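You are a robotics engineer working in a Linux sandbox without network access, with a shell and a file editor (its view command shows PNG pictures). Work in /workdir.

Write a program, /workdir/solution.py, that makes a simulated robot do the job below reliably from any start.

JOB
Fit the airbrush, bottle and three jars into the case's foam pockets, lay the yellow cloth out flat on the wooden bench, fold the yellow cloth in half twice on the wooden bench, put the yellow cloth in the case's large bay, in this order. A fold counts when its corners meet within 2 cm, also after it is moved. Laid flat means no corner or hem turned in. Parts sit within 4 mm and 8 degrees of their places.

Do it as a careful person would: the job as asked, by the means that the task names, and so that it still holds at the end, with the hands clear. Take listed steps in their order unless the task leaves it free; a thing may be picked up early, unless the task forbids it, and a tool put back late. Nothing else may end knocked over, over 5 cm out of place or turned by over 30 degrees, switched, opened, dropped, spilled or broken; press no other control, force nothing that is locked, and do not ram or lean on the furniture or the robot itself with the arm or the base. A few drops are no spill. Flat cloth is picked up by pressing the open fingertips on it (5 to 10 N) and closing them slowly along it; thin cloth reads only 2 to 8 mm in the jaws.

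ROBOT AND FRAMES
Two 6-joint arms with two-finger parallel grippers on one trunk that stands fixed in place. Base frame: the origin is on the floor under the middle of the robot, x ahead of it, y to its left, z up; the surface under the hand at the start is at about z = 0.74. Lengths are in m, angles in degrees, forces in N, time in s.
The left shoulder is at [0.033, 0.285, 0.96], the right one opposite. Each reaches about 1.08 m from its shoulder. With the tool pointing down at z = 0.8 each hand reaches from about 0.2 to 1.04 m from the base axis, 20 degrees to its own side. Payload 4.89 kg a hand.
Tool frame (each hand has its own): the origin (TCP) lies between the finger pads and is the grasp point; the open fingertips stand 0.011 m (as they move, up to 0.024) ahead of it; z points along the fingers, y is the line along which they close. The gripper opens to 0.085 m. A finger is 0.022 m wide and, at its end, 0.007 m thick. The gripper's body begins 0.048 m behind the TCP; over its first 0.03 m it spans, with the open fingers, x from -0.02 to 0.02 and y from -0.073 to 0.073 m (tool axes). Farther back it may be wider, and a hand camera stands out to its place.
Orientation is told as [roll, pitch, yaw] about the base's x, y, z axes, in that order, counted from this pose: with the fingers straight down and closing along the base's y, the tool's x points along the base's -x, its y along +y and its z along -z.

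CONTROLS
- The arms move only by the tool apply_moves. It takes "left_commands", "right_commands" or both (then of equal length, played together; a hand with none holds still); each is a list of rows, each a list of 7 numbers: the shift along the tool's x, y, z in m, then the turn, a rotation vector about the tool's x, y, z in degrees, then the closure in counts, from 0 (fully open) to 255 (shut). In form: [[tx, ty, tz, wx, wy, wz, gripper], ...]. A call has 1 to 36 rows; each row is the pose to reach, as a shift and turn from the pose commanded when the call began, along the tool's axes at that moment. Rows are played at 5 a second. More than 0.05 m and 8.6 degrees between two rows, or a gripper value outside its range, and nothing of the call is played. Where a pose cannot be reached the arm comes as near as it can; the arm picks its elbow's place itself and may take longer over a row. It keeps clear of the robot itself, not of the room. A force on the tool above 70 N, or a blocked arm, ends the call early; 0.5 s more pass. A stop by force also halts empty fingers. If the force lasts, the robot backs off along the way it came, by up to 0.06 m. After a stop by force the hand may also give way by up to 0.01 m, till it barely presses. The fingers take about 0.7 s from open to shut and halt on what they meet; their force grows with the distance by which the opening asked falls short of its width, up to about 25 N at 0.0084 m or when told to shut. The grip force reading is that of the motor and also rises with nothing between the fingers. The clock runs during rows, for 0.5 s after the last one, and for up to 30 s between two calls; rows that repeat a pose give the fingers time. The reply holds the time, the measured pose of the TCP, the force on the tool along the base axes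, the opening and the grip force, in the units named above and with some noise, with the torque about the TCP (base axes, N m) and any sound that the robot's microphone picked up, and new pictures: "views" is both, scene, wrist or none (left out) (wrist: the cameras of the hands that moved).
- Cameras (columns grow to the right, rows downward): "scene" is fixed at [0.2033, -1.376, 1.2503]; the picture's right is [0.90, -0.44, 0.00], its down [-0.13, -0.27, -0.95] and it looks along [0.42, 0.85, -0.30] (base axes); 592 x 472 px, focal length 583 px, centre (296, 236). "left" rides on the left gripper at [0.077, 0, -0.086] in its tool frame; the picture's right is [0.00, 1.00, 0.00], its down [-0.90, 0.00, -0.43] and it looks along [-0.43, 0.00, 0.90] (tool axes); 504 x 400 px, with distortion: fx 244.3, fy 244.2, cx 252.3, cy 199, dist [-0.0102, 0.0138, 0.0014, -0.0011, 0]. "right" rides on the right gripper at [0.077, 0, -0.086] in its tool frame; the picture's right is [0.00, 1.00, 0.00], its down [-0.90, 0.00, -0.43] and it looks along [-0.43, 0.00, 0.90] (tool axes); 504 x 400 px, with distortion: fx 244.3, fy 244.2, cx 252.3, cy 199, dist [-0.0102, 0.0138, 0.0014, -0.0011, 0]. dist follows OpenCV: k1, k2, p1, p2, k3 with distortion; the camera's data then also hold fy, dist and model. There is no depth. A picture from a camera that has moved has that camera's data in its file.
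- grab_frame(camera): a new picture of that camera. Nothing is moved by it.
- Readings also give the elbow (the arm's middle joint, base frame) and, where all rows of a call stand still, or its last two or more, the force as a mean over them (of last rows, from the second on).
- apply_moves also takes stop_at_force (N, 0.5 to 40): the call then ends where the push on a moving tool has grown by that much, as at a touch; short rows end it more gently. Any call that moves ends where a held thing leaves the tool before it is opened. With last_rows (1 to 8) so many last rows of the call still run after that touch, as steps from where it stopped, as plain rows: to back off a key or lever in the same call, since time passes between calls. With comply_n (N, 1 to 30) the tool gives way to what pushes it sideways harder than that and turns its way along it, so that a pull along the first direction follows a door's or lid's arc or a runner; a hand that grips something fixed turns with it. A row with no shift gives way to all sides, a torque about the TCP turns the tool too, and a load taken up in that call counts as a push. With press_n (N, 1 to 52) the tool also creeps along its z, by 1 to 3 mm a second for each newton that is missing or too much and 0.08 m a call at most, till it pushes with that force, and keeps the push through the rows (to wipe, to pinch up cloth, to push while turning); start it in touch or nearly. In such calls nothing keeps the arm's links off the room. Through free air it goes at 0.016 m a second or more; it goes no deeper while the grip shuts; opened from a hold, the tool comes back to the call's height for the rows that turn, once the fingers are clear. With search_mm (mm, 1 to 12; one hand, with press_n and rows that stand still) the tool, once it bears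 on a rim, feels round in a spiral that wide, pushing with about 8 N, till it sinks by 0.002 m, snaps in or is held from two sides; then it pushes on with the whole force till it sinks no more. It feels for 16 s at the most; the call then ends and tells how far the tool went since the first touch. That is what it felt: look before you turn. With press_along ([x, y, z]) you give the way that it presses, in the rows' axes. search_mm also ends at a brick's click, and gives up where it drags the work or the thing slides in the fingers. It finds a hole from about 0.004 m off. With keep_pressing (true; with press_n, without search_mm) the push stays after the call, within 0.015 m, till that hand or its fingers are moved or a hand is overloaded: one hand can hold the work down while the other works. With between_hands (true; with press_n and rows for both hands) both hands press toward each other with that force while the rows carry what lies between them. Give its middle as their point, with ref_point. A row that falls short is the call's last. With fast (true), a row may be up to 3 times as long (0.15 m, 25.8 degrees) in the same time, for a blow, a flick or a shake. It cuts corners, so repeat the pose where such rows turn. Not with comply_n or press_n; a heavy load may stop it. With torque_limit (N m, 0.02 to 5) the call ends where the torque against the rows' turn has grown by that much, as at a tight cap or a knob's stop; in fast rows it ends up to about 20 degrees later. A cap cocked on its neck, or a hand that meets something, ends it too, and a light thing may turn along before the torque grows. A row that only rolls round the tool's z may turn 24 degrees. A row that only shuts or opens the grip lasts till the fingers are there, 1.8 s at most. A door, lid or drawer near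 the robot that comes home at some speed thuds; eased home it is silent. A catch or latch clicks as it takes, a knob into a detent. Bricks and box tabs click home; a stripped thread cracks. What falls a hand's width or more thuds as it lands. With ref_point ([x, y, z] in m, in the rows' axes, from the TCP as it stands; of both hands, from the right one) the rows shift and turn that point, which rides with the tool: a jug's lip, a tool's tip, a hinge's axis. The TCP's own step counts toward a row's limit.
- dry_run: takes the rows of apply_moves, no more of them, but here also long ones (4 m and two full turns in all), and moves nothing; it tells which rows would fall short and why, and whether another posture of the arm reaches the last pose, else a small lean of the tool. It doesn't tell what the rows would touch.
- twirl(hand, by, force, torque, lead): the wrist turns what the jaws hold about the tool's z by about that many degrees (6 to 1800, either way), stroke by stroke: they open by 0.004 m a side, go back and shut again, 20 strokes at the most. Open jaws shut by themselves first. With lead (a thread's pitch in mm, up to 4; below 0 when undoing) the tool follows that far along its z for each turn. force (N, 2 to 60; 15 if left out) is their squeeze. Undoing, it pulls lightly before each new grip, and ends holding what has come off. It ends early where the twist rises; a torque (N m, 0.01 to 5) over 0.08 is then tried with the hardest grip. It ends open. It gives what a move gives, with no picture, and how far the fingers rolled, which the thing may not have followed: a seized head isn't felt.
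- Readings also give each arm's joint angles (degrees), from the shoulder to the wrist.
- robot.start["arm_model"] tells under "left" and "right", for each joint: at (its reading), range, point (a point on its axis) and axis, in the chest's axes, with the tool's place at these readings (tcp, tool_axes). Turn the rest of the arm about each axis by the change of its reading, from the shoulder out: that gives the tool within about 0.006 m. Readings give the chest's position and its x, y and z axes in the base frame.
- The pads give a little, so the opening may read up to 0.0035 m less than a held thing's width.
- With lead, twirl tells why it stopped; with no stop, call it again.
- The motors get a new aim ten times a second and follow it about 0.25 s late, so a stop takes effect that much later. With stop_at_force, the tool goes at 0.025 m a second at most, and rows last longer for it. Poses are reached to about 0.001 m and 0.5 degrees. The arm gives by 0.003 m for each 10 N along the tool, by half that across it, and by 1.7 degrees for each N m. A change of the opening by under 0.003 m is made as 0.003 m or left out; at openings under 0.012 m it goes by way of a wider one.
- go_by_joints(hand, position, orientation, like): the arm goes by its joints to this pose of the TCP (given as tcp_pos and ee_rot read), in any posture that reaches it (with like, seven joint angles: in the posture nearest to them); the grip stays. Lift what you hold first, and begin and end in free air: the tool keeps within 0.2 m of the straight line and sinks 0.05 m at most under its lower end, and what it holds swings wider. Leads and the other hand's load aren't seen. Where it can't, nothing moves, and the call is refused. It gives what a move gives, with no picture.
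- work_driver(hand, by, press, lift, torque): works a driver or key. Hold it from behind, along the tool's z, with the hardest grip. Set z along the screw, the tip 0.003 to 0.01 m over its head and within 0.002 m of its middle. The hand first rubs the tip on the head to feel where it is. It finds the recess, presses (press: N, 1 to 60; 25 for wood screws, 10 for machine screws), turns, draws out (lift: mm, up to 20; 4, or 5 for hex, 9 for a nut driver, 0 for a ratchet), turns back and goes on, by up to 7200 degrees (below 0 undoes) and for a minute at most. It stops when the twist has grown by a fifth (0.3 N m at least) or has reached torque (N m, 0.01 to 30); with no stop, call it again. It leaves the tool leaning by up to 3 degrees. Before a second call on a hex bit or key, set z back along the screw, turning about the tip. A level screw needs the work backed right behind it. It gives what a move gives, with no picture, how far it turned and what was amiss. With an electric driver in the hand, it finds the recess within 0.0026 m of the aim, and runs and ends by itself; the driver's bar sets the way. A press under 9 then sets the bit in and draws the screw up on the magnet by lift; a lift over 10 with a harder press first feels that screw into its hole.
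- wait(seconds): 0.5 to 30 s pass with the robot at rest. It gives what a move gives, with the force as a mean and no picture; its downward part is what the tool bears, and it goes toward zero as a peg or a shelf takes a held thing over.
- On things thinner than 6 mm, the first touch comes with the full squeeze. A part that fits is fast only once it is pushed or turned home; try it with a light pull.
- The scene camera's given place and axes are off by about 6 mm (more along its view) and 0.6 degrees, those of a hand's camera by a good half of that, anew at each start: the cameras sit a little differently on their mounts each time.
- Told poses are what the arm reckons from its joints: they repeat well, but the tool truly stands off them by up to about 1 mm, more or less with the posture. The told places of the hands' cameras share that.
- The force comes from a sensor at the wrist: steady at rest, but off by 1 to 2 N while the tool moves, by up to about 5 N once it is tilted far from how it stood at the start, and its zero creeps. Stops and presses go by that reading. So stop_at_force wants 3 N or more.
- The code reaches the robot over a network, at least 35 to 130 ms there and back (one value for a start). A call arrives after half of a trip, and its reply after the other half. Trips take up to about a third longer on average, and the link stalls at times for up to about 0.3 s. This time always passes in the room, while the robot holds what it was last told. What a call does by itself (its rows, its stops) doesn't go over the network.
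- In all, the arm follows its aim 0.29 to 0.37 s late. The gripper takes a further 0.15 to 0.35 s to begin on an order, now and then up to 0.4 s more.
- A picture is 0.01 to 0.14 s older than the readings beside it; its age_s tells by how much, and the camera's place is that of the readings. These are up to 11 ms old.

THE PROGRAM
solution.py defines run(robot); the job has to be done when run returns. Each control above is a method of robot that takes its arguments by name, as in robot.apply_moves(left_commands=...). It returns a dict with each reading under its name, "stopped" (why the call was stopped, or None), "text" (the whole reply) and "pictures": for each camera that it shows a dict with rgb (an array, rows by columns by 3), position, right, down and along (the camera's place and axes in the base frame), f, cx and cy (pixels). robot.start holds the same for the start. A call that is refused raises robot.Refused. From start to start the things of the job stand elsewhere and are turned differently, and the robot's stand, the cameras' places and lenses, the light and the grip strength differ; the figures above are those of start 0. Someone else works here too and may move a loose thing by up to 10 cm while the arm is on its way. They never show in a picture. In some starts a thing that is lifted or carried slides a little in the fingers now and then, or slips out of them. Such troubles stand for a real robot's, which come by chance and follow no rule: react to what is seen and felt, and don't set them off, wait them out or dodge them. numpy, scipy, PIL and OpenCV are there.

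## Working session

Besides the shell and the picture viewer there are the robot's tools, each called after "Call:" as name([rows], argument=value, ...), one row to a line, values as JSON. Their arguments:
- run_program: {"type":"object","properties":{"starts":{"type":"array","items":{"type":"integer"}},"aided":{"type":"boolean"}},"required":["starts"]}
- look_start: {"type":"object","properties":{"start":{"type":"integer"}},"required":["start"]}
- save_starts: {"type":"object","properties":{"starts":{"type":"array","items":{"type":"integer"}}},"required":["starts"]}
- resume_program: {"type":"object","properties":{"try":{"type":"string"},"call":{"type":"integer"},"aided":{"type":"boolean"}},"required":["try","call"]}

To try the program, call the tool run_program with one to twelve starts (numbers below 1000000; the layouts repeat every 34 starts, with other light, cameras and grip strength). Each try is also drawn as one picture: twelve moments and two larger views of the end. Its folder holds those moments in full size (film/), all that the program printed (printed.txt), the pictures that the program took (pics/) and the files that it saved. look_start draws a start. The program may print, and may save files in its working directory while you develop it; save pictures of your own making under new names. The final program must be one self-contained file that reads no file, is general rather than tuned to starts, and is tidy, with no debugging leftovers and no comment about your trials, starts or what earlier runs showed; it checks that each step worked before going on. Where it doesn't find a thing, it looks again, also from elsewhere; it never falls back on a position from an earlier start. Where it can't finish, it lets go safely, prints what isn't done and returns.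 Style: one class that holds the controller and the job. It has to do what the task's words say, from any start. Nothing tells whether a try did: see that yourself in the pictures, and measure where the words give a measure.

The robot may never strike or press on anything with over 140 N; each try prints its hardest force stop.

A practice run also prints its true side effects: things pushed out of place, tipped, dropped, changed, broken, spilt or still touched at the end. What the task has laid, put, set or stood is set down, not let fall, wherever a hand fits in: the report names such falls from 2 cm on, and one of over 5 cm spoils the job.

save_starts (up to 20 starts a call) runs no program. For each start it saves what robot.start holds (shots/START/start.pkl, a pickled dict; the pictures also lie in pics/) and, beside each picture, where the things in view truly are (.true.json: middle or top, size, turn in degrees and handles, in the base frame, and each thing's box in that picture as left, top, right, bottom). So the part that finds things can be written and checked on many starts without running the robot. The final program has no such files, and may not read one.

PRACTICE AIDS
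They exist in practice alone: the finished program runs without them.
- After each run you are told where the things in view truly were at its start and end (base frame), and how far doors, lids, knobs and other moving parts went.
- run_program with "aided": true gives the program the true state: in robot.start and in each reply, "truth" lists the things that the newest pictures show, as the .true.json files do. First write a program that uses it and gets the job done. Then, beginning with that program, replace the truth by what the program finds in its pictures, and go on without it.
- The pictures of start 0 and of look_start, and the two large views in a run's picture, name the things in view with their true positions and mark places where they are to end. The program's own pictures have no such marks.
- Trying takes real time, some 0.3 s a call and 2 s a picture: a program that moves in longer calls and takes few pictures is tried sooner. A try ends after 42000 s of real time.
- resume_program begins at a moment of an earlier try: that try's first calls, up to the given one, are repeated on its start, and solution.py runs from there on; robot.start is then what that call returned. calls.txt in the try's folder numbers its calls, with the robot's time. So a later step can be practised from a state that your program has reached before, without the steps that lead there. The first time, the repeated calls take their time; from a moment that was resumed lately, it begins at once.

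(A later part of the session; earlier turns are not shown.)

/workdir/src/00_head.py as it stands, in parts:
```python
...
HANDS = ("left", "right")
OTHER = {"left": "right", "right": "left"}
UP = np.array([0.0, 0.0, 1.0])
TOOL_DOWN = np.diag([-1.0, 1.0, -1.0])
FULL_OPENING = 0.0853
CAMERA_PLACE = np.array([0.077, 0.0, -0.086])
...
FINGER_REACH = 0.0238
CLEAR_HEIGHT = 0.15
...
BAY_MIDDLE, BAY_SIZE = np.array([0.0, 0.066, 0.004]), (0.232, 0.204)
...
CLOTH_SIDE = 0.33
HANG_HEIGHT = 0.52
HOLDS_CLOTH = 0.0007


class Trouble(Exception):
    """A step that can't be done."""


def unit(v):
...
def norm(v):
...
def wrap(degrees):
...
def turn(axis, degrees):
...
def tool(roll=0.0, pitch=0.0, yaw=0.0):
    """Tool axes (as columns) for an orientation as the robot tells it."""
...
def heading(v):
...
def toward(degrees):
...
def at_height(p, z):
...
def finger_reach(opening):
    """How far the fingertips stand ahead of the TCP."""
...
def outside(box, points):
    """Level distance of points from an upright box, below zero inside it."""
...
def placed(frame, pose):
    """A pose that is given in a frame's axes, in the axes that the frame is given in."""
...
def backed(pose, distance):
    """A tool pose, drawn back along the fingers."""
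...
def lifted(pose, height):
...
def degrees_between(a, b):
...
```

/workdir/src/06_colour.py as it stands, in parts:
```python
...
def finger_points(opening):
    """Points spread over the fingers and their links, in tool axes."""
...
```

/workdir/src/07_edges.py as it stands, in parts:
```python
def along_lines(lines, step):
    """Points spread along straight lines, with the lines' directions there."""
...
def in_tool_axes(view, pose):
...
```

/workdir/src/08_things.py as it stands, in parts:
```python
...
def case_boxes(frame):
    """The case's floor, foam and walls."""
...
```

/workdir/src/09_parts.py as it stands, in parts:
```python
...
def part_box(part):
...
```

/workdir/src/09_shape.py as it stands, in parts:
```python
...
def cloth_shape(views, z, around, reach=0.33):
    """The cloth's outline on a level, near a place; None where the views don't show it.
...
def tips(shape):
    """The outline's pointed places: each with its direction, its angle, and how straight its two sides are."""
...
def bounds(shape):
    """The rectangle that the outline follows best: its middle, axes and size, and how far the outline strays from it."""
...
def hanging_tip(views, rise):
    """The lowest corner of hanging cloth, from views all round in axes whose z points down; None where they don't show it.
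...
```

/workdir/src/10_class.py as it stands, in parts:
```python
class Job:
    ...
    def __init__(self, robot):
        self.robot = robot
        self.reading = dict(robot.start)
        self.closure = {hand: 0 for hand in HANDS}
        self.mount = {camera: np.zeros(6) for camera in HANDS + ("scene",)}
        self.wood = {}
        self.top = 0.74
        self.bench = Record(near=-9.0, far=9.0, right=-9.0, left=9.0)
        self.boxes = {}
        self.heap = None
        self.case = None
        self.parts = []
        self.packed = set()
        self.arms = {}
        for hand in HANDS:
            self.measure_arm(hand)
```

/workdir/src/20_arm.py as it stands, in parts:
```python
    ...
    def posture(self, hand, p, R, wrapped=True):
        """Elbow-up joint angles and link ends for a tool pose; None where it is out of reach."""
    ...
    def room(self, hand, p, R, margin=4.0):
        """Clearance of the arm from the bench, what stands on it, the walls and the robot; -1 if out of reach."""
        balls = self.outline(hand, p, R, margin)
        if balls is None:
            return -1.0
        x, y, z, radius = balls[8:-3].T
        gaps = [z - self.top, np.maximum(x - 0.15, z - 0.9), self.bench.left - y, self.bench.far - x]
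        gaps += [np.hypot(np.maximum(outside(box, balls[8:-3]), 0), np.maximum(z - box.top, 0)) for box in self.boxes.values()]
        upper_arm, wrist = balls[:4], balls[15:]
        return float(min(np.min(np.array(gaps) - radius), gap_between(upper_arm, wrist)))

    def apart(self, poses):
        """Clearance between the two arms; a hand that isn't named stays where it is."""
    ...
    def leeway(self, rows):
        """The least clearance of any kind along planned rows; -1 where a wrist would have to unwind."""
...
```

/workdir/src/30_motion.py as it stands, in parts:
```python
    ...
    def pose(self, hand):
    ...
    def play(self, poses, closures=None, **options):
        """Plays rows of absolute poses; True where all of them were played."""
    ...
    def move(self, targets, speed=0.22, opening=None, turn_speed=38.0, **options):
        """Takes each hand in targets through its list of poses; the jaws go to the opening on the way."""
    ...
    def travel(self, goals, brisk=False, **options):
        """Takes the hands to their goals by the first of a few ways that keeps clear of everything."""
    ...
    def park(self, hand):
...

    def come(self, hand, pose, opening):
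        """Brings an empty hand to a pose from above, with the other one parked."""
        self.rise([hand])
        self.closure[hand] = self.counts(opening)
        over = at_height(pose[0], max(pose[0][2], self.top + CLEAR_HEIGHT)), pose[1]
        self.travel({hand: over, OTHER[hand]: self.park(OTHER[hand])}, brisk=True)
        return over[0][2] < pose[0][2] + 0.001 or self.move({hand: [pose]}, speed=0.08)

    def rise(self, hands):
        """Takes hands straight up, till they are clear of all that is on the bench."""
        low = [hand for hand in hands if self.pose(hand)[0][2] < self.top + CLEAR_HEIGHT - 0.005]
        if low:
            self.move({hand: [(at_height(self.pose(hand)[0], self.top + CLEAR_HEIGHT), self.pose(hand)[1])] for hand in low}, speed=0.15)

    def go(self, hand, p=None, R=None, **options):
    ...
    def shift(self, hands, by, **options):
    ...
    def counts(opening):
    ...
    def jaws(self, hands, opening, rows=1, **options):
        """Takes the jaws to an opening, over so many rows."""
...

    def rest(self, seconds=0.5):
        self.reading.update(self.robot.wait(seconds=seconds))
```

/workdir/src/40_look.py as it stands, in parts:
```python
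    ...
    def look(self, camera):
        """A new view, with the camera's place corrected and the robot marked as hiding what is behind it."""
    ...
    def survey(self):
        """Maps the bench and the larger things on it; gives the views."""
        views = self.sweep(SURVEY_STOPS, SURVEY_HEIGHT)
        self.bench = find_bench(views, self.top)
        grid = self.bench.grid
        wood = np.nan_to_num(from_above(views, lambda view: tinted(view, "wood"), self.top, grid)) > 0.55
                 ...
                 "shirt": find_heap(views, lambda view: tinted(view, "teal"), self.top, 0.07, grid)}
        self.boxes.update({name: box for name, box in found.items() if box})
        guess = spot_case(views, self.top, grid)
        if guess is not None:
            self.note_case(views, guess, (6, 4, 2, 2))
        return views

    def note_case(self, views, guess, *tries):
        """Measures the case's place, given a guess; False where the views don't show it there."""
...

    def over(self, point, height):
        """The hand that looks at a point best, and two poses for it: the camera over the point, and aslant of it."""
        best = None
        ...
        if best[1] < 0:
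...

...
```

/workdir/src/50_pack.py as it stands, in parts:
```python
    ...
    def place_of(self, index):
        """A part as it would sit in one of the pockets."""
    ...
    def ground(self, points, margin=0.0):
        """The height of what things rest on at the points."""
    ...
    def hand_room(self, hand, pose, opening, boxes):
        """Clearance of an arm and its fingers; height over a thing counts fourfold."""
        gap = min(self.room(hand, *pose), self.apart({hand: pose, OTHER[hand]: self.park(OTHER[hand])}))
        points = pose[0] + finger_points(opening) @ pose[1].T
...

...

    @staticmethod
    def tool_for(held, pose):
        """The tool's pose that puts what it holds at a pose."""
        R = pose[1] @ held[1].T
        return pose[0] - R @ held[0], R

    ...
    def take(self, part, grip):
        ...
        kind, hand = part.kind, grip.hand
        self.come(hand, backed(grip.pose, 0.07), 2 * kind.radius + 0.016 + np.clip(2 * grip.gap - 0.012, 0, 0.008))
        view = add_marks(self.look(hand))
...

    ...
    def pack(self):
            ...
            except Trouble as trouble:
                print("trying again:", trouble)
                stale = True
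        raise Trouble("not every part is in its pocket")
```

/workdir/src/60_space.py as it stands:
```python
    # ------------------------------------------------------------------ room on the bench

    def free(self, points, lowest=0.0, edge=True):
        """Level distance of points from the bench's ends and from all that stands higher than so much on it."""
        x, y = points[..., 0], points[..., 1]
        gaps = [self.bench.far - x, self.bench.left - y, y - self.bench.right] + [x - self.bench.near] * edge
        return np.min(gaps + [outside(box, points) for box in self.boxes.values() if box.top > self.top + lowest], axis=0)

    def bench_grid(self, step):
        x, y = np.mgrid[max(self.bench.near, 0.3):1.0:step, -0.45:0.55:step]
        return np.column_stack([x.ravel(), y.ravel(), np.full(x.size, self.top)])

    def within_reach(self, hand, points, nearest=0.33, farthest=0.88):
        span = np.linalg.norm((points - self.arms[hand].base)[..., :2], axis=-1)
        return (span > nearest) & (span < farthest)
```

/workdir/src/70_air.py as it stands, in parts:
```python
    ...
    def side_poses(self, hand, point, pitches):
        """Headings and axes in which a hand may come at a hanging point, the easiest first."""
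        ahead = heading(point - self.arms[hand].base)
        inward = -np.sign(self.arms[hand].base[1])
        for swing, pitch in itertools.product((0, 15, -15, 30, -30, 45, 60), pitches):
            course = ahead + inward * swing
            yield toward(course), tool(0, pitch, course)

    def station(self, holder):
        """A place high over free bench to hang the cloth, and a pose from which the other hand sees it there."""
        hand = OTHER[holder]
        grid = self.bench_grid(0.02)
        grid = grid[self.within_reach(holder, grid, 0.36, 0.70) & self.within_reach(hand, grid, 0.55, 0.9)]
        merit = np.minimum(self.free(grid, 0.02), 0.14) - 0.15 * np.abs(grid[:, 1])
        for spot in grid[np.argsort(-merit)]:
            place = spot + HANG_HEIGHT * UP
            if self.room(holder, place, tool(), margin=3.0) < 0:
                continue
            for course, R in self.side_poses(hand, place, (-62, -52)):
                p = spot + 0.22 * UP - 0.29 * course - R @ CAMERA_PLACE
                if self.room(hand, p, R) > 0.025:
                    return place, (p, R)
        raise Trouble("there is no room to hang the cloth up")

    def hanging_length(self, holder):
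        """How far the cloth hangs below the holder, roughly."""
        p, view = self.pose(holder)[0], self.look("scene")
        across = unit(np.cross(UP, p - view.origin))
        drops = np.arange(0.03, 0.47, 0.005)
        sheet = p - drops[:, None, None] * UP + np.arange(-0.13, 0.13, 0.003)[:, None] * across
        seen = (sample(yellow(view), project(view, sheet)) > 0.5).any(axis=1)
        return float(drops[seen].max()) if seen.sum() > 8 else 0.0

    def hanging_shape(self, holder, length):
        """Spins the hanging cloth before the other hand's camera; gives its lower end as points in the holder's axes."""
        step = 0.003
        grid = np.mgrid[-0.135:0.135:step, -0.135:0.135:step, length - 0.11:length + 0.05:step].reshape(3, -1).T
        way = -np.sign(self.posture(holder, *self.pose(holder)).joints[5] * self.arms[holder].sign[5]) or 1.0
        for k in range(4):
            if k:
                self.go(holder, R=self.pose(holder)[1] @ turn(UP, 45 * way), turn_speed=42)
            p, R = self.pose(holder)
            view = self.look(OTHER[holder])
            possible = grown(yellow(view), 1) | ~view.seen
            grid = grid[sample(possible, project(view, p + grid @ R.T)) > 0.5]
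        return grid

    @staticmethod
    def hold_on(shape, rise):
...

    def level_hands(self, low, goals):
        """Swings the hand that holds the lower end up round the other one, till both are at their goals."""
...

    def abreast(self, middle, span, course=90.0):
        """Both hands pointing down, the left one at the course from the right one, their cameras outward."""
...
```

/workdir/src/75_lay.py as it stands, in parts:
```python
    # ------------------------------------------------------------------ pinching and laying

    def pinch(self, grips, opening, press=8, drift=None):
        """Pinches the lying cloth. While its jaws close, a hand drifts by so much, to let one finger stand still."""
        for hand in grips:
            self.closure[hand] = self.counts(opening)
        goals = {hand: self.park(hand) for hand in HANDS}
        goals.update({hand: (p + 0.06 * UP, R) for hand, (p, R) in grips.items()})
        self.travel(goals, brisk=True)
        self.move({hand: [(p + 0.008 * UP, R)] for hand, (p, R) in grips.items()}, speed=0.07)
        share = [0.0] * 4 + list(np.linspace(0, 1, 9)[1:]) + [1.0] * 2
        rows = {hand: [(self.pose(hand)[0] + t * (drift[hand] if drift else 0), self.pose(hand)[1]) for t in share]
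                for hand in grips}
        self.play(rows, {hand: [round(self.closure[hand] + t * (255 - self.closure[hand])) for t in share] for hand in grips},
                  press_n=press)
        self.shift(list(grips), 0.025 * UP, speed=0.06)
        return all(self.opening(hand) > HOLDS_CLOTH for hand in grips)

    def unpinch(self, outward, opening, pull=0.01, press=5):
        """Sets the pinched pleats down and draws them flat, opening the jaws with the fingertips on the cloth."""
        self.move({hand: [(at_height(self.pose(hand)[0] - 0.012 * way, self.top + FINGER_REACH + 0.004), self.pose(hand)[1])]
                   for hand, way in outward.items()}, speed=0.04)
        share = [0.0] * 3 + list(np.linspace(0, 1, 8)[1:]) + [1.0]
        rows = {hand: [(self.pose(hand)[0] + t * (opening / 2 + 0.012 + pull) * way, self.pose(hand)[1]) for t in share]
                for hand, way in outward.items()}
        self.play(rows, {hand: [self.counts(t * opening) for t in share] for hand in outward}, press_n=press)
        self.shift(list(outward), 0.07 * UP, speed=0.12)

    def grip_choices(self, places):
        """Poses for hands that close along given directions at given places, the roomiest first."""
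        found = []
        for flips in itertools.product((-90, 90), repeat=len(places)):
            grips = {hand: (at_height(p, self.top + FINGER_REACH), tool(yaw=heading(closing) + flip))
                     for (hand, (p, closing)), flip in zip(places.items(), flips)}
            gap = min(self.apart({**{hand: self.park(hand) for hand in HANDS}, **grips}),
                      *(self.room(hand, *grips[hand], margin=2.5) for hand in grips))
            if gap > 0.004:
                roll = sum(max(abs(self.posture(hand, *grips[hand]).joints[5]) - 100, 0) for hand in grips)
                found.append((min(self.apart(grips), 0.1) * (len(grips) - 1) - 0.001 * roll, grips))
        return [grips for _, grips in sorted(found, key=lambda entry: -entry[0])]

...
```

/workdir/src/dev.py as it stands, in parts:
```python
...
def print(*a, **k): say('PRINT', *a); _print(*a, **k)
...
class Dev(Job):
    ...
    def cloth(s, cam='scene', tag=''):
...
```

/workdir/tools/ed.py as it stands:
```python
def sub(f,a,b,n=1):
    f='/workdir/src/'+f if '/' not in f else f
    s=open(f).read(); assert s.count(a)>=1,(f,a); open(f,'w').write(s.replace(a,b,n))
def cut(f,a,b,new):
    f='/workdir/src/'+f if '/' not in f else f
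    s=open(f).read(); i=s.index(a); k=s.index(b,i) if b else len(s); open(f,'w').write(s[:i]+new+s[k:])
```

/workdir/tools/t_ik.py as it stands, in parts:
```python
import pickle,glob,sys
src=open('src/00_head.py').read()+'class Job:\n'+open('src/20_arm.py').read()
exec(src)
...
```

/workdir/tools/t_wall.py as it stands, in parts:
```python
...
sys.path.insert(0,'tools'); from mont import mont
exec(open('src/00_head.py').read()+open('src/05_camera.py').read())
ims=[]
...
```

```bash
cd /workdir; cat > /tmp/e.py <<'E'
exec(open('/workdir/tools/ed.py').read())
sub('00_head.py','''HOLDS_CLOTH = 0.0007
''','''HOLDS_CLOTH = 0.0007
CLOTH_STEPS = 40
PINCH = 0.05
HEM_IN, SIDE_IN, FOLD_IN = 0.014, 0.016, 0.022
MOST_PUSH = 0.038
''')
sub('10_class.py','''        self.packed = set()
''','''        self.packed = set()
        self.homes = {}
        self.cloth_at = None
        self.holding = None
''')
sub('20_arm.py','np.maximum(x - 0.15, z - 0.9)','np.maximum(x - 0.17, z - 0.9)')
cut('30_motion.py','    def come(self','    def rise(self','''    def idle(self):
        return [hand for hand in HANDS if hand != self.holding]

    def others_parked(self, poses):
        """The poses, and the parking place for an idle hand that has none."""
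        return {**{hand: self.park(hand) for hand in self.idle()}, **poses}

    def come(self, poses, opening):
        """Brings empty hands to their poses from above."""
        self.rise(self.idle())
        self.closure.update({hand: self.counts(opening) for hand in poses})
        over = {hand: (at_height(p, max(p[2], self.top + CLEAR_HEIGHT)), R) for hand, (p, R) in poses.items()}
        self.travel(self.others_parked(over), brisk=True)
        if any(over[hand][0][2] > poses[hand][0][2] + 0.001 for hand in poses):
            self.move({hand: [pose] for hand, pose in poses.items()}, speed=0.09)

''')
sub('30_motion.py','''    def rest(self''','''    def put_down(self):
        """Sets down whatever the hands hold, where they are, and takes them clear."""
        hands = [hand for hand in HANDS if self.closure[hand] == 255 and self.opening(hand) > HOLDS_CLOTH]
        down_to = lambda z: {hand: [(at_height(self.pose(hand)[0], min(self.pose(hand)[0][2], self.top + z)), self.pose(hand)[1])] for hand in hands}
        if hands:
            self.move(down_to(0.17), speed=0.12)
            self.move(down_to(FINGER_REACH + 0.004), speed=0.025, stop_at_force=5)
            self.jaws(hands, max(map(self.opening, hands)) + 0.025, rows=3)
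        self.holding = None
        self.rise(HANDS)

    def rest(self''')
cut('40_look.py','    def over(self',None,'''    def over(self, point, height, aheads, unlike=()):
        """The idle hand that looks at a point best, and its poses for that, with the fingers so far beyond the point.

        The camera is kept off the sides from which it has looked already."""
        best = None
        for lean, hand, yaw in itertools.product((0, 14, 26), self.idle(), range(-180, 180, 30)):
            frame = at_height(point, self.top), turn(np.cross(UP, [0.3, 0, 0] - at_height(point, 0)), lean)
            poses = [placed(frame, ((height - self.top + 0.001 * lean) * UP + ahead * toward(yaw), tool(yaw=yaw))) for ahead in aheads]
            gap = min(min(self.room(hand, *pose), self.apart(self.others_parked({hand: pose}))) for pose in poses)
            merit = (min(gap, 0.015) - 3e-4 * lean - 0.004 * norm(point - self.arms[hand].base)
                     - 1e-5 * degrees_between(poses[0][1][:, 0], self.pose(hand)[1][:, 0])
                     - 0.006 * sum(degrees_between(poses[0][1][:, 0], side) < 75 for side in unlike))
            if best is None or merit > best[0]:
                best = (merit, gap, hand, poses)
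        if best[1] < 0:
            raise Trouble("a place is out of the cameras' reach")
        return best[2:]

    def close_up(self, point, height):
        hand, poses = self.over(point, height, (0.06, -0.04))
        self.come({hand: poses[0]}, FULL_OPENING)
        views = [self.look(hand)]
        self.move({hand: poses[1:]}, speed=0.12)
        return views + [self.look(hand)]

    def see_cloth(self, height=0.41, looks=3):
        """The cloth's outline, from as many views as it takes to show all of it."""
        views, sides = [], []
        for _ in range(looks):
            hand, (pose,) = self.over(self.cloth_at, self.top + height, (-0.01,), sides)
            self.come({hand: pose}, FULL_OPENING)
            views.append(self.look(hand))
            sides.append(pose[1][:, 0])
            shape = cloth_shape(views, self.ground(self.cloth_at, -0.004) + 0.002, self.cloth_at)
            if shape is None:
                self.cloth_at = None
                raise Trouble("the cloth isn't where it was")
            self.cloth_at = at_height(shape.middle, self.top)
            if shape.sure.all():
                break
        return shape

''')
sub('40_look.py','''        self.boxes.update({name: box for name, box in found.items() if box})
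''','''        self.boxes.update({name: box for name, box in found.items() if box})
        self.cloth_at = at_height(self.heap.middle, self.top) if self.heap else None
''')
sub('40_look.py','''            self.note_case(views, guess, (6, 4, 2, 2))
''','''            self.note_case(views, guess, (6, 4, 2, 2))
        self.homes = {**{name: box.middle for name, box in self.boxes.items()}, **self.homes}
''')
sub('50_pack.py',"self.apart({hand: pose, OTHER[hand]: self.park(OTHER[hand])})","self.apart(self.others_parked({hand: pose}))")
sub('50_pack.py',"self.come(hand, backed(grip.pose, 0.07), ","self.come({hand: backed(grip.pose, 0.07)}, ")
sub('50_pack.py','''                print("trying again:", trouble)
                stale = True
        raise Trouble("not every part is in its pocket")''','''                print("trying again:", trouble)
                self.put_down()
                stale = True
        raise Trouble("not every part is in its pocket")

''')
open('/workdir/src/60_space.py','w').write('''    # ------------------------------------------------------------------ room on the bench

    def free(self, points, lowest=0.0, edge=True):
        """Level distance of points from the bench's ends and from all that stands higher than so much on it."""
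        x, y = points[..., 0], points[..., 1]
        gaps = [self.bench.far - x, self.bench.left - y, y - self.bench.right] + [x - self.bench.near] * edge
        return np.min(gaps + [outside(box, points) for box in self.boxes.values() if box.top > self.top + lowest], axis=0)

    def free_map(self, lowest=0.0, edge=True):
        """The same as free, as a function that is quick for very many points."""
        table = self.free(np.moveaxis(np.mgrid[0:1.3:0.003, -0.9:0.9:0.003], 0, -1), lowest, edge)
        return lambda points: table[tuple(np.moveaxis(np.clip(np.rint((points[..., :2] + [0, 0.9]) / 0.003), 0, np.array(table.shape) - 1).astype(int), -1, 0))]

    def bench_grid(self, step):
        x, y = np.mgrid[max(self.bench.near, 0.3):1.0:step, -0.45:0.55:step]
        return np.column_stack([x.ravel(), y.ravel(), np.full(x.size, self.top)])

    def within_reach(self, hand, points, nearest=0.33, farthest=0.88):
        span = np.linalg.norm((points - self.arms[hand].base)[..., :2], axis=-1)
        return (span > nearest) & (span < farthest)

    def note_packed(self):
        self.boxes.update({index: part_box(self.place_of(index)) for index in self.packed})

    def push(self, name, away):
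        """Slides the board or the case a little, square to its sides; the case is pushed from within its bay."""
        box = self.boxes[name]
        axes = turn(UP, box.yaw)
        side = int(np.argmax(np.abs(away @ axes)))
        way = axes[:, side] * np.sign(away @ axes[:, side])
        distance = min(MOST_PUSH - norm(box.middle - self.homes[name]), box.middle[1] - box.half @ np.abs(axes[1, :2]) - self.bench.right)
        if name == "case":
            wall = axes @ BAY_MIDDLE @ way + BAY_SIZE[side] / 2
        else:
            wall = -box.half[side]
        opening = 0.04 if name == "case" else 0.075
        for hand in sorted(HANDS, key=lambda hand: norm(box.middle - self.arms[hand].base)):
            for grips in self.grip_choices({hand: (box.middle + (wall - 0.021) * way, np.cross(UP, way))}, opening, level=False):
                p, R = lifted(grips[hand], 0.0025)
                if distance > 0.008 and self.room(hand, p + (0.01 + distance) * way, R) > -0.02:
                    self.come({hand: (p + 0.03 * UP, R)}, opening)
                    self.go(hand, p, speed=0.025, stop_at_force=6)
                    start = self.pose(hand)[0]
                    self.shift([hand], (0.01 + distance) * way, speed=0.02, stop_at_force=25)
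                    box.middle = box.middle + max((self.pose(hand)[0] - start) @ way - 0.01, 0) * way
                    self.shift([hand], -0.01 * way, speed=0.05)
                    self.rise([hand])
                    return

    def make_room(self):
        """Widens the space between the board and the case, where the cloth wouldn't lie free in it."""
        self.note_packed()
        grips = self.abreast(np.array([0.55, 0.0, self.top + 0.3]), CLOTH_SIDE - 2 * SIDE_IN)
        for name, other, wanted in (("board", "case", 0.025), ("case", "board", 0.015)):
            lay = self.plan_lay([(grips, 0), (grips, 180)], oblong(0.27, CLOTH_SIDE, CLOTH_SIDE), 0.27)
            if "board" in self.boxes and (lay is None or lay.gap < wanted):
                self.push(name, self.boxes[name].middle - self.boxes[other].middle)
                self.case = at_height(self.boxes["case"].middle, self.top), self.case[1]
                self.survey()
                self.note_packed()

''')
cut('70_air.py','    def station(self','    def level_hands','''    def station(self, holder):
        """A place high over free bench to hang the cloth, and a pose from which the other hand sees it there."""
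        hand = OTHER[holder]
        grid = self.bench_grid(0.02)
        grid = grid[self.within_reach(holder, grid, 0.36, 0.69) & self.within_reach(hand, grid, 0.55, 0.9)]
        merit = np.minimum(self.free(grid, 0.02), 0.14) + np.minimum(self.free(grid, 0.05, edge=False), 0.17) - 0.15 * np.abs(grid[:, 1] + 0.1 * self.side(hand))
        for spot in grid[np.argsort(-merit)]:
            place = spot + HANG_HEIGHT * UP
            if self.room(holder, place, tool(yaw=-90 * self.side(holder)), margin=3.0) < 0:
                continue
            for course, R in self.side_poses(hand, place, (-62, -52)):
                p = spot + 0.22 * UP - 0.29 * course - R @ CAMERA_PLACE
                if self.room(hand, p, R) > 0.02:
                    return place, (p, R)
        raise Trouble("there is no room to hang the cloth up")

    def keep_hold(self, hands):
        if not all(self.opening(hand) > HOLDS_CLOTH for hand in hands):
            raise Trouble("the cloth has slipped out of the jaws")

    def find_tip(self, holder):
        """Hangs the cloth up and spins it before the other hand's camera; gives its lowest corner in the holder's axes."""
        hand = OTHER[holder]
        place, viewpoint = self.station(holder)
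        spins = [tool(yaw=heading(place - self.arms[holder].base) - self.side(holder) * spin) for spin in (145, 100, 55, 10)]
        p, R = self.pose(hand)
        self.closure[hand] = 0
        self.move({holder: [self.pose(holder), (place, spins[0])], hand: [(p + [0, 0.05 * self.side(hand), 0], R), viewpoint]}, turn_speed=42)
        self.cloth_at = at_height(place, self.top)
        self.rest(1.0)
        views = []
        for R in spins:
            self.go(holder, place, R, turn_speed=42)
            self.keep_hold([holder])
            views.append(in_tool_axes(self.look(hand), self.pose(holder)))
        tip = hanging_tip(views, 0.022)
        if tip is None or not 0.12 < tip.length < 0.5:
            raise Trouble("the hanging cloth isn't to be seen")
        return tip

    def take_tip(self, holder, tip):
        """The free hand comes at the hanging corner edge-on and takes it by its faces; False where it misses."""
        hand, p = OTHER[holder], self.pose(holder)[0]
        best = None
        for order, (course, axes) in enumerate(self.side_poses(hand, p, (-70, -60))):
            for way, height in itertools.product((tip.along, -tip.along), (0.14, 0.11, 0.17, 0.22)):
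                yaw = heading(course) - heading(TOOL_DOWN @ way)
                place, spun = at_height(p, self.top + height + tip.grip[2]), tool(yaw=yaw)
                target = place + spun @ tip.grip
                before = target - 0.085 * course
                gap = min(self.room(holder, place, spun, margin=2.0), self.room(hand, target, axes), self.room(hand, before, axes))
                merit = min(gap, 0.02) - 2e-4 * order - 5e-5 * abs(wrap(yaw + 90 * self.side(holder))) - 0.1 * max(way @ tip.grip, 0)
                if best is None or merit > best[0]:
                    best = (merit, place, spun, target, before, axes)
        _, place, spun, target, before, axes = best
        self.move({holder: [(place, spun)], hand: [backed((before, axes), 0.02)]}, turn_speed=40)
        self.rest(1.0)
        self.move({hand: [(before, axes), (target, axes)]}, speed=0.12)
        self.jaws([hand], 0.0, rows=2)
        if self.opening(hand) > HOLDS_CLOTH:
            return True
        self.jaws([hand], FULL_OPENING)
        self.go(hand, before)
        return False

''')
sub('70_air.py','inward = -np.sign(self.arms[hand].base[1])\n        ','')
sub('70_air.py','course = ahead + inward * swing','course = ahead - self.side(hand) * swing')
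sub('30_motion.py','    def idle(self):','''    @staticmethod
    def side(hand):
        return 1 if hand == "left" else -1

    def idle(self):''')
cut('70_air.py','    def abreast',None,'''    def abreast(self, middle, span):
        """Both hands side by side and pointing down, their cameras outward."""
        return {hand: (middle + [0, self.side(hand) * span / 2, 0], tool(yaw=-90 * self.side(hand))) for hand in HANDS}

    def span(self):
        return norm(self.pose("left")[0] - self.pose("right")[0])

    def stretch(self):
        """Draws the cloth taut between the hands, gently."""
        for rows in (9, 8, 8, 8):
            self.keep_hold(HANDS)
            (p, R), span = self.pose("left"), self.span()
            self.play({"left": [(p, R)] * rows}, press_n=3, press_along=[float(v) for v in R.T @ unit(p - self.pose("right")[0])])
            if self.span() < span + 0.012:
                break
        self.keep_hold(HANDS)

    def find_diagonal(self, holder):
        """Passes the hanging cloth from hand to hand, by its lowest corner, till the hands hold two opposite corners."""
        by_corner = False
        for _ in range(7):
            tip = self.find_tip(holder)
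            if self.take_tip(holder, tip):
                self.level_hands(OTHER[holder], self.abreast(self.cloth_at + 0.38 * UP, max(self.span() - 0.025, 0.17)))
                if by_corner and tip.length > 0.38 and min(map(self.opening, HANDS)) > HOLDS_CLOTH:
                    return self.stretch()
                if self.opening(OTHER[holder]) > HOLDS_CLOTH:
                    self.jaws([holder], FULL_OPENING, rows=2)
                    holder, by_corner = OTHER[holder], True
        raise Trouble("the cloth's corners weren't found")

''')
open('/workdir/src/75_lay.py','w').write('''    # ------------------------------------------------------------------ pinching and laying

    def footing(self, place, R, opening):
        """The pose in which fingers that come down at a place meet something, and how far a fingertip is off the ground then."""
        points = at_height(place, 0) + finger_points(opening) @ R.T
        boxes = [box for name, box in self.boxes.items() if name not in ("case", "shirt")] + case_boxes(self.case)
        z = max(self.top - points[:, 2].min(), *((box.top - points[:, 2])[outside(box, points) < 0.003].max(initial=0) for box in boxes))
        fingertips = place + np.outer([1, -1], R[:, 1]) * (opening + 0.007) / 2
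        return (at_height(place, z), R), z - finger_reach(opening) - self.ground(fingertips).min()

    def grip_choices(self, places, opening, level=True):
        """Poses for hands that close along given directions at given places, the roomiest first."""
        found = []
        for flips in itertools.product((-90, 90), repeat=len(places)):
            stands = {hand: self.footing(p, tool(yaw=heading(closing) + flip), opening) for (hand, (p, closing)), flip in zip(places.items(), flips)}
            grips = {hand: pose for hand, (pose, _) in stands.items()}
            between = self.apart(self.others_parked(grips))
            if min(between, *(self.room(hand, *grips[hand], margin=2.5) for hand in grips)) > 0.004:
                if not level or all(off < 0.001 for _, off in stands.values()):
                    roll = sum(max(abs(self.posture(hand, *grips[hand]).joints[5]) - 100, 0) for hand in grips)
                    found.append((min(between, 0.1) - 0.001 * roll, grips))
        return [grips for _, grips in sorted(found, key=lambda entry: -entry[0])]

    def press(self, hands, force):
        self.play({hand: [self.pose(hand)] * 6 for hand in hands}, press_n=force)

    def pinch(self, grips, opening, force=8, drift=0.0):
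        """Pinches the lying cloth and lifts it a little; False where a hand has got none."""
        self.come({hand: lifted(pose, 0.03) for hand, pose in grips.items()}, opening)
        self.move({hand: [lifted(pose, 0.005)] for hand, pose in grips.items()}, speed=0.025, stop_at_force=6)
        self.press(grips, force)
        share = list(np.linspace(0, 1, 9)) + [1.0] * 2
        self.play({hand: [(self.pose(hand)[0] + t * drift, self.pose(hand)[1]) for t in share] for hand in grips},
                  {hand: [self.counts((1 - t) * opening) for t in share] for hand in grips}, press_n=force)
        self.shift(list(grips), 0.025 * UP, speed=0.06)
        return all(HOLDS_CLOTH < self.opening(hand) < 0.014 for hand in grips)

    def unpinch(self, hands, out, opening, pull):
        """Sets pinched pleats down and draws them flat, opening the jaws toward out with the fingertips on the cloth."""
        lows = {hand: self.pose(hand)[0] - 0.012 * out for hand in hands}
        self.move({hand: [(at_height(p, self.ground(p, 0.012) + FINGER_REACH + 0.002 + self.opening(hand)), self.pose(hand)[1])]
                   for hand, p in lows.items()}, speed=0.04)
        share = [0.0] * 3 + list(np.linspace(0, 1, 8)[1:]) + [1.0]
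        self.play({hand: [(self.pose(hand)[0] + t * (opening / 2 + pull) * out, self.pose(hand)[1]) for t in share] for hand in hands},
                  {hand: [self.counts(t * opening) for t in share] for hand in hands}, press_n=5)
        self.rise(hands)

    def release(self, hands, out):
        """Lets the laid cloth go, the hands moving toward out so that the fingers behind don't rub over it."""
        share = np.linspace(0, 1, 5)[[1, 2, 3, 4, 4]]
        self.play({hand: [(self.pose(hand)[0] + t * 0.022 * out, self.pose(hand)[1]) for t in share] for hand in hands},
                  {hand: [self.counts(min(1.5 * t, 1) * 0.044) for t in share] for hand in hands})
        self.rise(hands)

    @staticmethod
    def in_frame(poses, facing):
        """Poses as seen from their middle, looking in a direction."""
        frame, middle = turn(UP, facing), np.mean([p for p, _ in poses.values()], axis=0)
        return {hand: (frame.T @ (p - middle) * [1, 1, 0], frame.T @ R) for hand, (p, R) in poses.items()}

    def drag_way(self, lay):
        """Waypoints that lay down cloth hanging so deep under the fingers, trailing as they move out to their end."""
        frame, depth, touch = turn(UP, lay.out), lay.depth, lay.depth + FINGER_REACH
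        steps = [(-depth - lay.slide, touch + 0.03, lay.lean), (-depth - lay.slide + 0.005, touch + 0.012, lay.lean),
                 (-depth, touch - 0.02, lay.lean), (-0.02, lay.height + 0.008, 0), (0.0, lay.height, 0)]
        return {hand: [(at_height(lay.end + frame @ (p + [x, 0, 0]), self.ground(lay.end + frame @ p, 0.015) + z),
                        frame @ turn([0, 1, 0], lean) @ R) for x, z, lean in steps] for hand, (p, R) in lay.hold.items()}

    def plan_lay(self, holds, outline, depth, final=True, slide=0.07, height=0.045):
        """Finds where to lay the cloth; or None.

        Each way to hold it gives the hands' poses and the heading in which it may be dragged from them. The outline is
        seen from the hands' middle, looking that way. Unless the lay is final, the cloth may lie on the board."""
        grid, found = self.bench_grid(0.0125), []
        off_all, off_tall, off_tall_on_way = self.free_map(), self.free_map(0.02), self.free_map(0.02, edge=False)
        for (grips, facing), out in itertools.product(holds, range(-180, 180, 10)):
            hold, frame, ends = self.in_frame(grips, facing), turn(UP, out), grid
            if abs(wrap(out - facing)) > 125 or (len(hold) == 2 and unit(frame @ hold["left"][0])[1] < -0.01):
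                continue
            for hand, (p, _) in hold.items():
                ends = ends[self.within_reach(hand, ends + frame @ p, 0.33, 0.9)
                            & self.within_reach(hand, ends + frame @ (p - [depth + slide, 0, 0]), 0.3, 0.92)]
            lying = ends[:, None] + outline @ frame.T
            clear = off_all(lying).min(axis=1)
            gap = np.minimum(clear if final else off_tall(lying).min(axis=1), off_tall_on_way(lying - slide * toward(out)).min(axis=1) + 0.02)
            merit = (np.minimum(gap, 0.04) + 0.1 * np.minimum(clear, 0.08) - 0.008 * abs(np.sin(np.radians(out))) - 4e-5 * abs(wrap(out - facing))
                     - 0.03 * np.linalg.norm(lying.mean(axis=1)[:, :2] - [0.62, 0], axis=1))
            found += [(merit[k] - 1e-4 * lean, Record(grips=grips, hold=hold, end=ends[k], out=out, swing=wrap(out - facing), gap=gap[k], depth=depth,
                                                      slide=slide, height=height, lean=lean))
                      for k in np.argsort(-merit)[:15:3] for lean in (0, 22)]
        return next((lay for _, lay in sorted(found, key=lambda entry: -entry[0])[:120] if self.can_lay(lay)), None)

    def can_lay(self, lay):
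        return self.leeway({hand: [lifted(lay.grips[hand], 0.05)] + points for hand, points in self.drag_way(lay).items()}) > 0.006

    def carry_to(self, goals):
        """Carries the cloth to where the hands are at their goals, turning two hands as one."""
        if len(goals) == 1:
            return self.move({hand: [goal] for hand, goal in goals.items()}, speed=0.13, turn_speed=30)
        start = {hand: self.pose(hand) for hand in HANDS}
        middles = [(poses["left"][0] + poses["right"][0]) / 2 for poses in (start, goals)]
        lines = [poses["left"][0] - poses["right"][0] for poses in (start, goals)]
        swing = wrap(heading(lines[1]) - heading(lines[0]))
        ways = {hand: Rotation.from_matrix(start[hand][1].T @ turn(UP, -swing) @ goals[hand][1]).as_rotvec() for hand in HANDS}
        targets = {hand: [] for hand in HANDS}
        for t in np.linspace(0, 1, 2 + int(abs(swing) / 15))[1:]:
            line = toward(heading(lines[0]) + t * swing) * (norm(lines[0]) + t * (norm(lines[1]) - norm(lines[0])))
            for hand in HANDS:
                targets[hand].append((middles[0] + t * (middles[1] - middles[0]) + self.side(hand) * line / 2,
                                      turn(UP, t * swing) @ start[hand][1] @ Rotation.from_rotvec(t * ways[hand]).as_matrix()))
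        return self.move(targets, speed=0.16, turn_speed=34)

    def drag(self, lay):
        """Lays the hanging cloth down."""
        points = self.drag_way(lay)
        self.carry_to({hand: way[0] for hand, way in points.items()})
        self.cloth_at = lay.end - lay.depth / 2 * toward(lay.out)
        self.keep_hold(points)
        self.move({hand: way[1:-1] for hand, way in points.items()}, speed=0.12)
        self.move({hand: way[-1:] for hand, way in points.items()}, speed=0.06)
        self.keep_hold(points)

''')
open('/workdir/src/80_cloth.py','w').write('''    # ------------------------------------------------------------------ laying the cloth out flat

    def bite(self, shape):
        """Takes the cloth by a lobe of it and lifts it; gives the hand."""
        inner = shape.inner[::37]
        depth = np.linalg.norm(inner[:, None] - shape.rim[::5], axis=2).min(axis=1)
        merit = np.linalg.norm(inner - shape.middle, axis=1) - 3 * np.maximum(0.028 - depth, 0) + np.minimum(self.free(inner, 0.02), 0.06)
        for point in self.bitten[-3:]:
            merit -= 0.08 * (np.linalg.norm(inner - point, axis=1) < 0.035)
        for level, p in itertools.product((True, False), inner[np.argsort(-merit)[:40:2]]):
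            for hand in sorted(HANDS, key=lambda hand: abs(norm(p - self.arms[hand].base) - 0.6)):
                for grips in self.grip_choices({hand: (p, np.cross(UP, unit(p - shape.middle)))}, 0.06, level):
                    self.bitten.append(p)
                    if not self.pinch(grips, 0.06, 7):
                        raise Trouble("the jaws missed the cloth")
                    self.go(hand, at_height(p + 0.05 * unit(self.arms[hand].base - p), self.top + 0.28))
                    return hand
        raise Trouble("the cloth is out of reach")

    def open_out(self, shape):
        """Lays the crumpled cloth down as a triangle, keeps one end in hand, and spreads it by that end and a free corner."""
        self.find_diagonal(self.bite(shape))
        grips = {hand: self.pose(hand) for hand in HANDS}
        outline = rim_of([(0.02, 0.235), (0.02, -0.235), (-0.25, -0.05), (-0.25, 0.05)])
        lay = self.plan_lay([(grips, 0), (grips, 180)], outline, 0.22, final=False, height=0.032)
        if lay is None:
            raise Trouble("there is no room to lay the cloth down")
        self.drag(lay)
        apex = lay.end - 0.22 * toward(lay.out)
        hand = min(HANDS, key=lambda hand: abs(norm((apex - self.arms[hand].base)[:2]) - 0.6))
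        self.holding = OTHER[hand]
        self.release([hand], toward(lay.out))
        held = Record(p=at_height(self.pose(self.holding)[0], 0))
        for _ in range(3):
            self.cloth_at = (2 * apex + self.pose(hand)[0]) / 3
            shape = self.see_cloth(0.33, looks=1)
            corners = [tip for tip in tips(shape) if 0.21 < norm(tip.p - held.p) < 0.355 and tip.angle > 55]
            if not any(self.spread({hand: tip, self.holding: held}, shape, 0.29) for tip in sorted(corners, key=roughness)):
                break
            if not self.holding:
                return
        raise Trouble("no free corner of the cloth was to be had")

    def lay_again(self, shape, iron):
        """Spreads the nearly open cloth anew; False where no two corners are fit for that.

        The roughest corner is left to trail and straighten out, or else it is held and ironed flat."""
        corners = [tip for tip in tips(shape) if 65 < tip.angle < 118]
        pairs = [(a, b) for a, b in itertools.permutations(corners, 2)
                 if 0.25 < norm(a.p - b.p) < 0.36 and (a.p - b.p)[1] > -0.1 and 55 < degrees_between(a.out, b.out) < 125]
        worst = lambda pair: max(map(roughness, pair))
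        order = lambda pair: (-worst(pair) if iron and worst(pair) < 0.022 else worst(pair)) - 0.006 * unit(pair[0].p - pair[1].p)[1]
        return any(self.spread(dict(zip(HANDS, pair)), shape, 0.27) for pair in sorted(pairs, key=order))

    def spread(self, corners, shape, depth):
        """Lifts the cloth by two neighbouring corners and lays it out trailing; False where the hands have no room for that."""
        line = unit(corners["left"].p - corners["right"].p)
        inward = np.cross(UP, line) * np.sign(np.cross(UP, line) @ (shape.middle - corners["left"].p))
        places = {}
        for hand in self.idle():
            along, across = sorted((turn(UP, way) @ -corners[hand].out for way in (45, -45)), key=lambda side: side @ inward)
            places[hand] = corners[hand].p + SIDE_IN * along + (HEM_IN + PINCH / 2) * across, across
        choices = [{**{hand: self.pose(hand) for hand in HANDS}, **grips} for grips in self.grip_choices(places, PINCH)[:2]]
        holds = [({hand: squared(pose, line) for hand, pose in grips.items()}, heading(-inward)) for grips in choices]
        lay = self.plan_lay(holds, oblong(depth, CLOTH_SIDE, CLOTH_SIDE), depth)
        if lay is None or lay.gap < -0.025:
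            return False
        grips = choices[[hold is lay.grips for hold, _ in holds].index(True)]
        if not self.pinch({hand: grips[hand] for hand in places}, PINCH):
            self.unpinch(list(places), -inward, PINCH, -0.013)
            return True
        self.holding = None
        start = {hand: way[0] for hand, way in self.drag_way(lay).items()}
        middle = np.mean([p for p, _ in lay.grips.values()], axis=0)
        over = at_height((middle + 0.14 * inward + start["left"][0] + start["right"][0]) / 3, start["left"][0][2])
        self.move({hand: [(at_height(p + 0.08 * inward, self.top + 0.17), R), (at_height(p - middle + over, over[2] - 0.04), R)]
                   for hand, (p, R) in lay.grips.items()}, speed=0.17)
        self.carry_to(start)
        self.stretch()
        lay.hold = {hand: (unit(p) * (self.span() - 0.002) / 2, R) for hand, (p, R) in lay.hold.items()}
        self.drag(lay)
        self.unpinch(HANDS, toward(lay.out), PINCH, 0.022)
        return True

    # ------------------------------------------------------------------ folding and stowing

    def fold_holds(self, shape, spines, both):
        """Ways to pinch the cloth on the line of its next fold, each with a heading in which to lay it."""
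        box, holds = bounds(shape), []
        for k in [int(box.size.argmax())] if spines else (0, 1):
            across, line = box.axes[:, k], box.axes[:, 1 - k]
            ends = [halfway(shape, box.middle + side * (box.size[1 - k] / 2 - FOLD_IN) * line, across) for side in (1, -1)]
            if both:
                pairs = [{hand: (p, across) for hand, p in zip(HANDS, pair)} for pair in (ends, ends[::-1]) if unit(pair[0] - pair[1])[1] > -0.3]
            else:
                pairs = [{hand: ((ends[0] + ends[1]) / 2, across)} for hand in HANDS]
            holds += [(grips, heading(way * across)) for places in pairs for grips in self.grip_choices(places, PINCH)[:1] for way in (1, -1)]
        return holds

    def fold(self, shape, spines):
        """Lifts the cloth by its middle line and lays it down doubled; gives the sides on which its folds then lie."""
        depth = (CLOTH_SIDE - PINCH) / 2
        outline = oblong(depth, CLOTH_SIDE / 2, CLOTH_SIDE / (1 + len(spines)))
        lays = (self.plan_lay(self.fold_holds(shape, spines, both), outline, depth, slide=0.06, height=0.031 + 0.003 * len(spines))
                for both in self.fold_hands(spines))
        lay = next(filter(None, lays), None)
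        if lay is None:
            raise Trouble("the hands have no room to fold the cloth")
        if not self.pinch(lay.grips, PINCH, 8 + 2 * len(spines)):
            self.unpinch(list(lay.grips), np.zeros(3), PINCH, 0.0)
            return spines
        self.move({hand: [(at_height(p, self.top + depth + FINGER_REACH + 0.03), R)] for hand, (p, R) in lay.grips.items()}, speed=0.12)
        self.drag(lay)
        self.release(list(lay.grips), toward(lay.out))
        return [turn(UP, lay.swing) @ spine for spine in spines] + [toward(lay.out)]

    def fold_hands(self, spines):
        return (True, False)[:1 + len(spines)]

    def stow_pinch(self, box, k, way):
        return box.middle + (box.size[k] / 2 - 0.012 - PINCH / 2) * way, PINCH, 0.0, box.size[k] - 0.012 - PINCH

    def stow(self, shape, spines):
        """Takes the folded cloth beside its last fold and lays it into the bay; gives the sides on which its folds then lie."""
        box = bounds(shape)
        k = int(np.argmax(np.abs(spines[-1] @ box.axes)))
        way = box.axes[:, k] * np.sign(spines[-1] @ box.axes[:, k])
        place, opening, drift, depth = self.stow_pinch(box, k, way)
        bay = self.case[0] + self.case[1] @ BAY_MIDDLE
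        lays = [Record(grips=grips, hold=self.in_frame(grips, heading(way)), out=out, swing=wrap(out - heading(way)), depth=depth, slide=0.035,
                       end=bay + (depth - CLOTH_SIDE / 4 + 0.004) * toward(out), height=0.04, lean=0)
                for hand in HANDS[::-1] for grips in self.grip_choices({hand: (place, way)}, opening)
                for out in heading(self.case[1][:, 0]) + np.array([0, 180, 90, 270])]
        crosswise = lambda lay: abs(toward(lay.out) @ self.case[1][:, 1]) > 0.5
        lay = next(filter(self.can_lay, sorted(lays, key=lambda lay: abs(lay.swing) + 200 * crosswise(lay))), None)
        if lay is None:
            raise Trouble("the hands have no room to carry the cloth to the bay")
        (hand, (p, R)), = lay.grips.items()
        if not self.pinch(lay.grips, opening, 10, drift):
            self.unpinch([hand], way, opening, -0.013)
            return spines
        start = self.drag_way(lay)[hand][0]
        line = np.linspace(p, start[0], 20)
        height = max(box.top for box in self.boxes.values() if outside(box, line).min() < 0.11) + depth + FINGER_REACH + 0.02
        self.move({hand: [(at_height(p - 0.5 * depth * way, height), R)]}, speed=0.1)
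        self.carry_to({hand: (at_height(start[0], height), start[1])})
        self.drag(lay)
        self.stow_release(hand, toward(lay.out), opening)
        return [turn(UP, lay.swing) @ spine for spine in spines]

    def stow_release(self, hand, out, opening):
        self.unpinch([hand], out, opening, 0.0)

    def in_bay(self, shape):
        return bool(np.all(np.abs(((shape.rim - self.case[0]) @ self.case[1] - BAY_MIDDLE)[:, :2]) < np.array(BAY_SIZE) / 2 + 0.008))

    def put_cloth_away(self):
        """Takes the cloth on, step by step, from whatever state it is seen in."""
        spines, lays = [], 0
        for _ in range(CLOTH_STEPS):
            try:
                if self.cloth_at is None:
                    self.survey()
                    if self.cloth_at is None:
                        break
                shape = self.see_cloth()
                if not neat(shape, len(spines), lays):
                    spines = []
                    lays += 1
                    if shape.area < 0.72 * CLOTH_SIDE ** 2 or not self.lay_again(shape, iron=lays % 2 == 1):
                        self.open_out(shape)
                elif len(spines) == 2:
                    if self.in_bay(shape):
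                        return
                    spines = self.stow(shape, spines)
                elif self.free(shape.rim).min() > -0.008 or spines or not self.lay_again(shape, iron=False):
                    spines = self.fold(shape, spines)
            except Trouble as trouble:
                print("trying again:", trouble)
                self.put_down()
        raise Trouble("the cloth isn't folded in the bay")

    def run(self):
        steps = [("finding the way round", self.calibrate), ("fitting the parts into their pockets", self.pack),
                 ("making room on the bench", self.make_room), ("laying out, folding and stowing the cloth", self.put_cloth_away)]
        try:
            while steps:
                steps[0][1]()
                steps.pop(0)
        except (Trouble, self.robot.Refused) as trouble:
            print(f"stopped, since {trouble}; not done:", ", ".join(name for name, _ in steps))
        self.put_down()
        self.travel(self.others_parked({}), brisk=True)

''')
sub('10_class.py','''        self.holding = None
''','''        self.bitten = []
        self.holding = None
''')
open('/workdir/src/09_shape.py','a').write('''def roughness(tip):
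    return tip.flaw + 2e-4 * abs(tip.angle - 90)


def halfway(shape, point, way):
    """The point midway between the two hems that a line through a point crosses."""
    near = shape.rim[np.abs((shape.rim - point) @ np.cross(UP, way)) < 0.012]
    offsets = (near - point) @ way
    return point + way * (np.median(offsets[offsets > 0]) + np.median(offsets[offsets < 0])) / 2


def neat(shape, folds, lays):
    """Whether the outline is that of the cloth lying flat, or folded so many times; less strictly after many lays."""
    box, slack = bounds(shape), 1 + 0.15 * max(lays - 4, 0)
    wanted = CLOTH_SIDE * np.array([(1, 1), (0.5, 1), (0.5, 0.5)][folds])
    off = np.sort(box.size) - wanted
    if folds:
        return bool(off.max() < 0.016 * slack and off.min() > -0.03 * slack and max(box.excess, box.lack) < 0.018 * slack)
    return bool(off.max() < 0.015 and off.min() > -0.01 * slack and max(box.excess, box.lack) < 0.008 * slack and box.blunt.max() < 0.011 * slack)


def rim_of(corners):
    """Points round a level polygon."""
    corners = np.c_[corners, np.zeros(len(corners))]
    return np.vstack([corners, along_lines(np.stack([corners, np.roll(corners, -1, axis=0)], axis=1), 0.03)[0]])


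def oblong(behind, length, width):
    return rim_of([(-behind, width / 2), (-behind, -width / 2), (length - behind, -width / 2), (length - behind, width / 2)])


def squared(pose, line):
    """A pose turned about the vertical, the shorter way, till its jaws close square to a line."""
    return pose[0], turn(UP, wrap(2 * (heading(line) - heading(pose[1][:, 0]))) / 2) @ pose[1]


''')
E
python3 /tmp/e.py; python3 tools/build.py; tail -c 300 src/50_pack.py; tail -c 200 src/40_look.py
```

```text
        searches, put_off = 0, []
                    stale = not found and part.score > 0.6
            except Trouble as trouble:
                print("trying again:", trouble)
                self.put_down()
                stale = True
        raise Trouble("not every part is in its pocket")


               raise Trouble("the cloth isn't where it was")
            self.cloth_at = at_height(shape.middle, self.top)
            if shape.sure.all():
                break
        return shape
```

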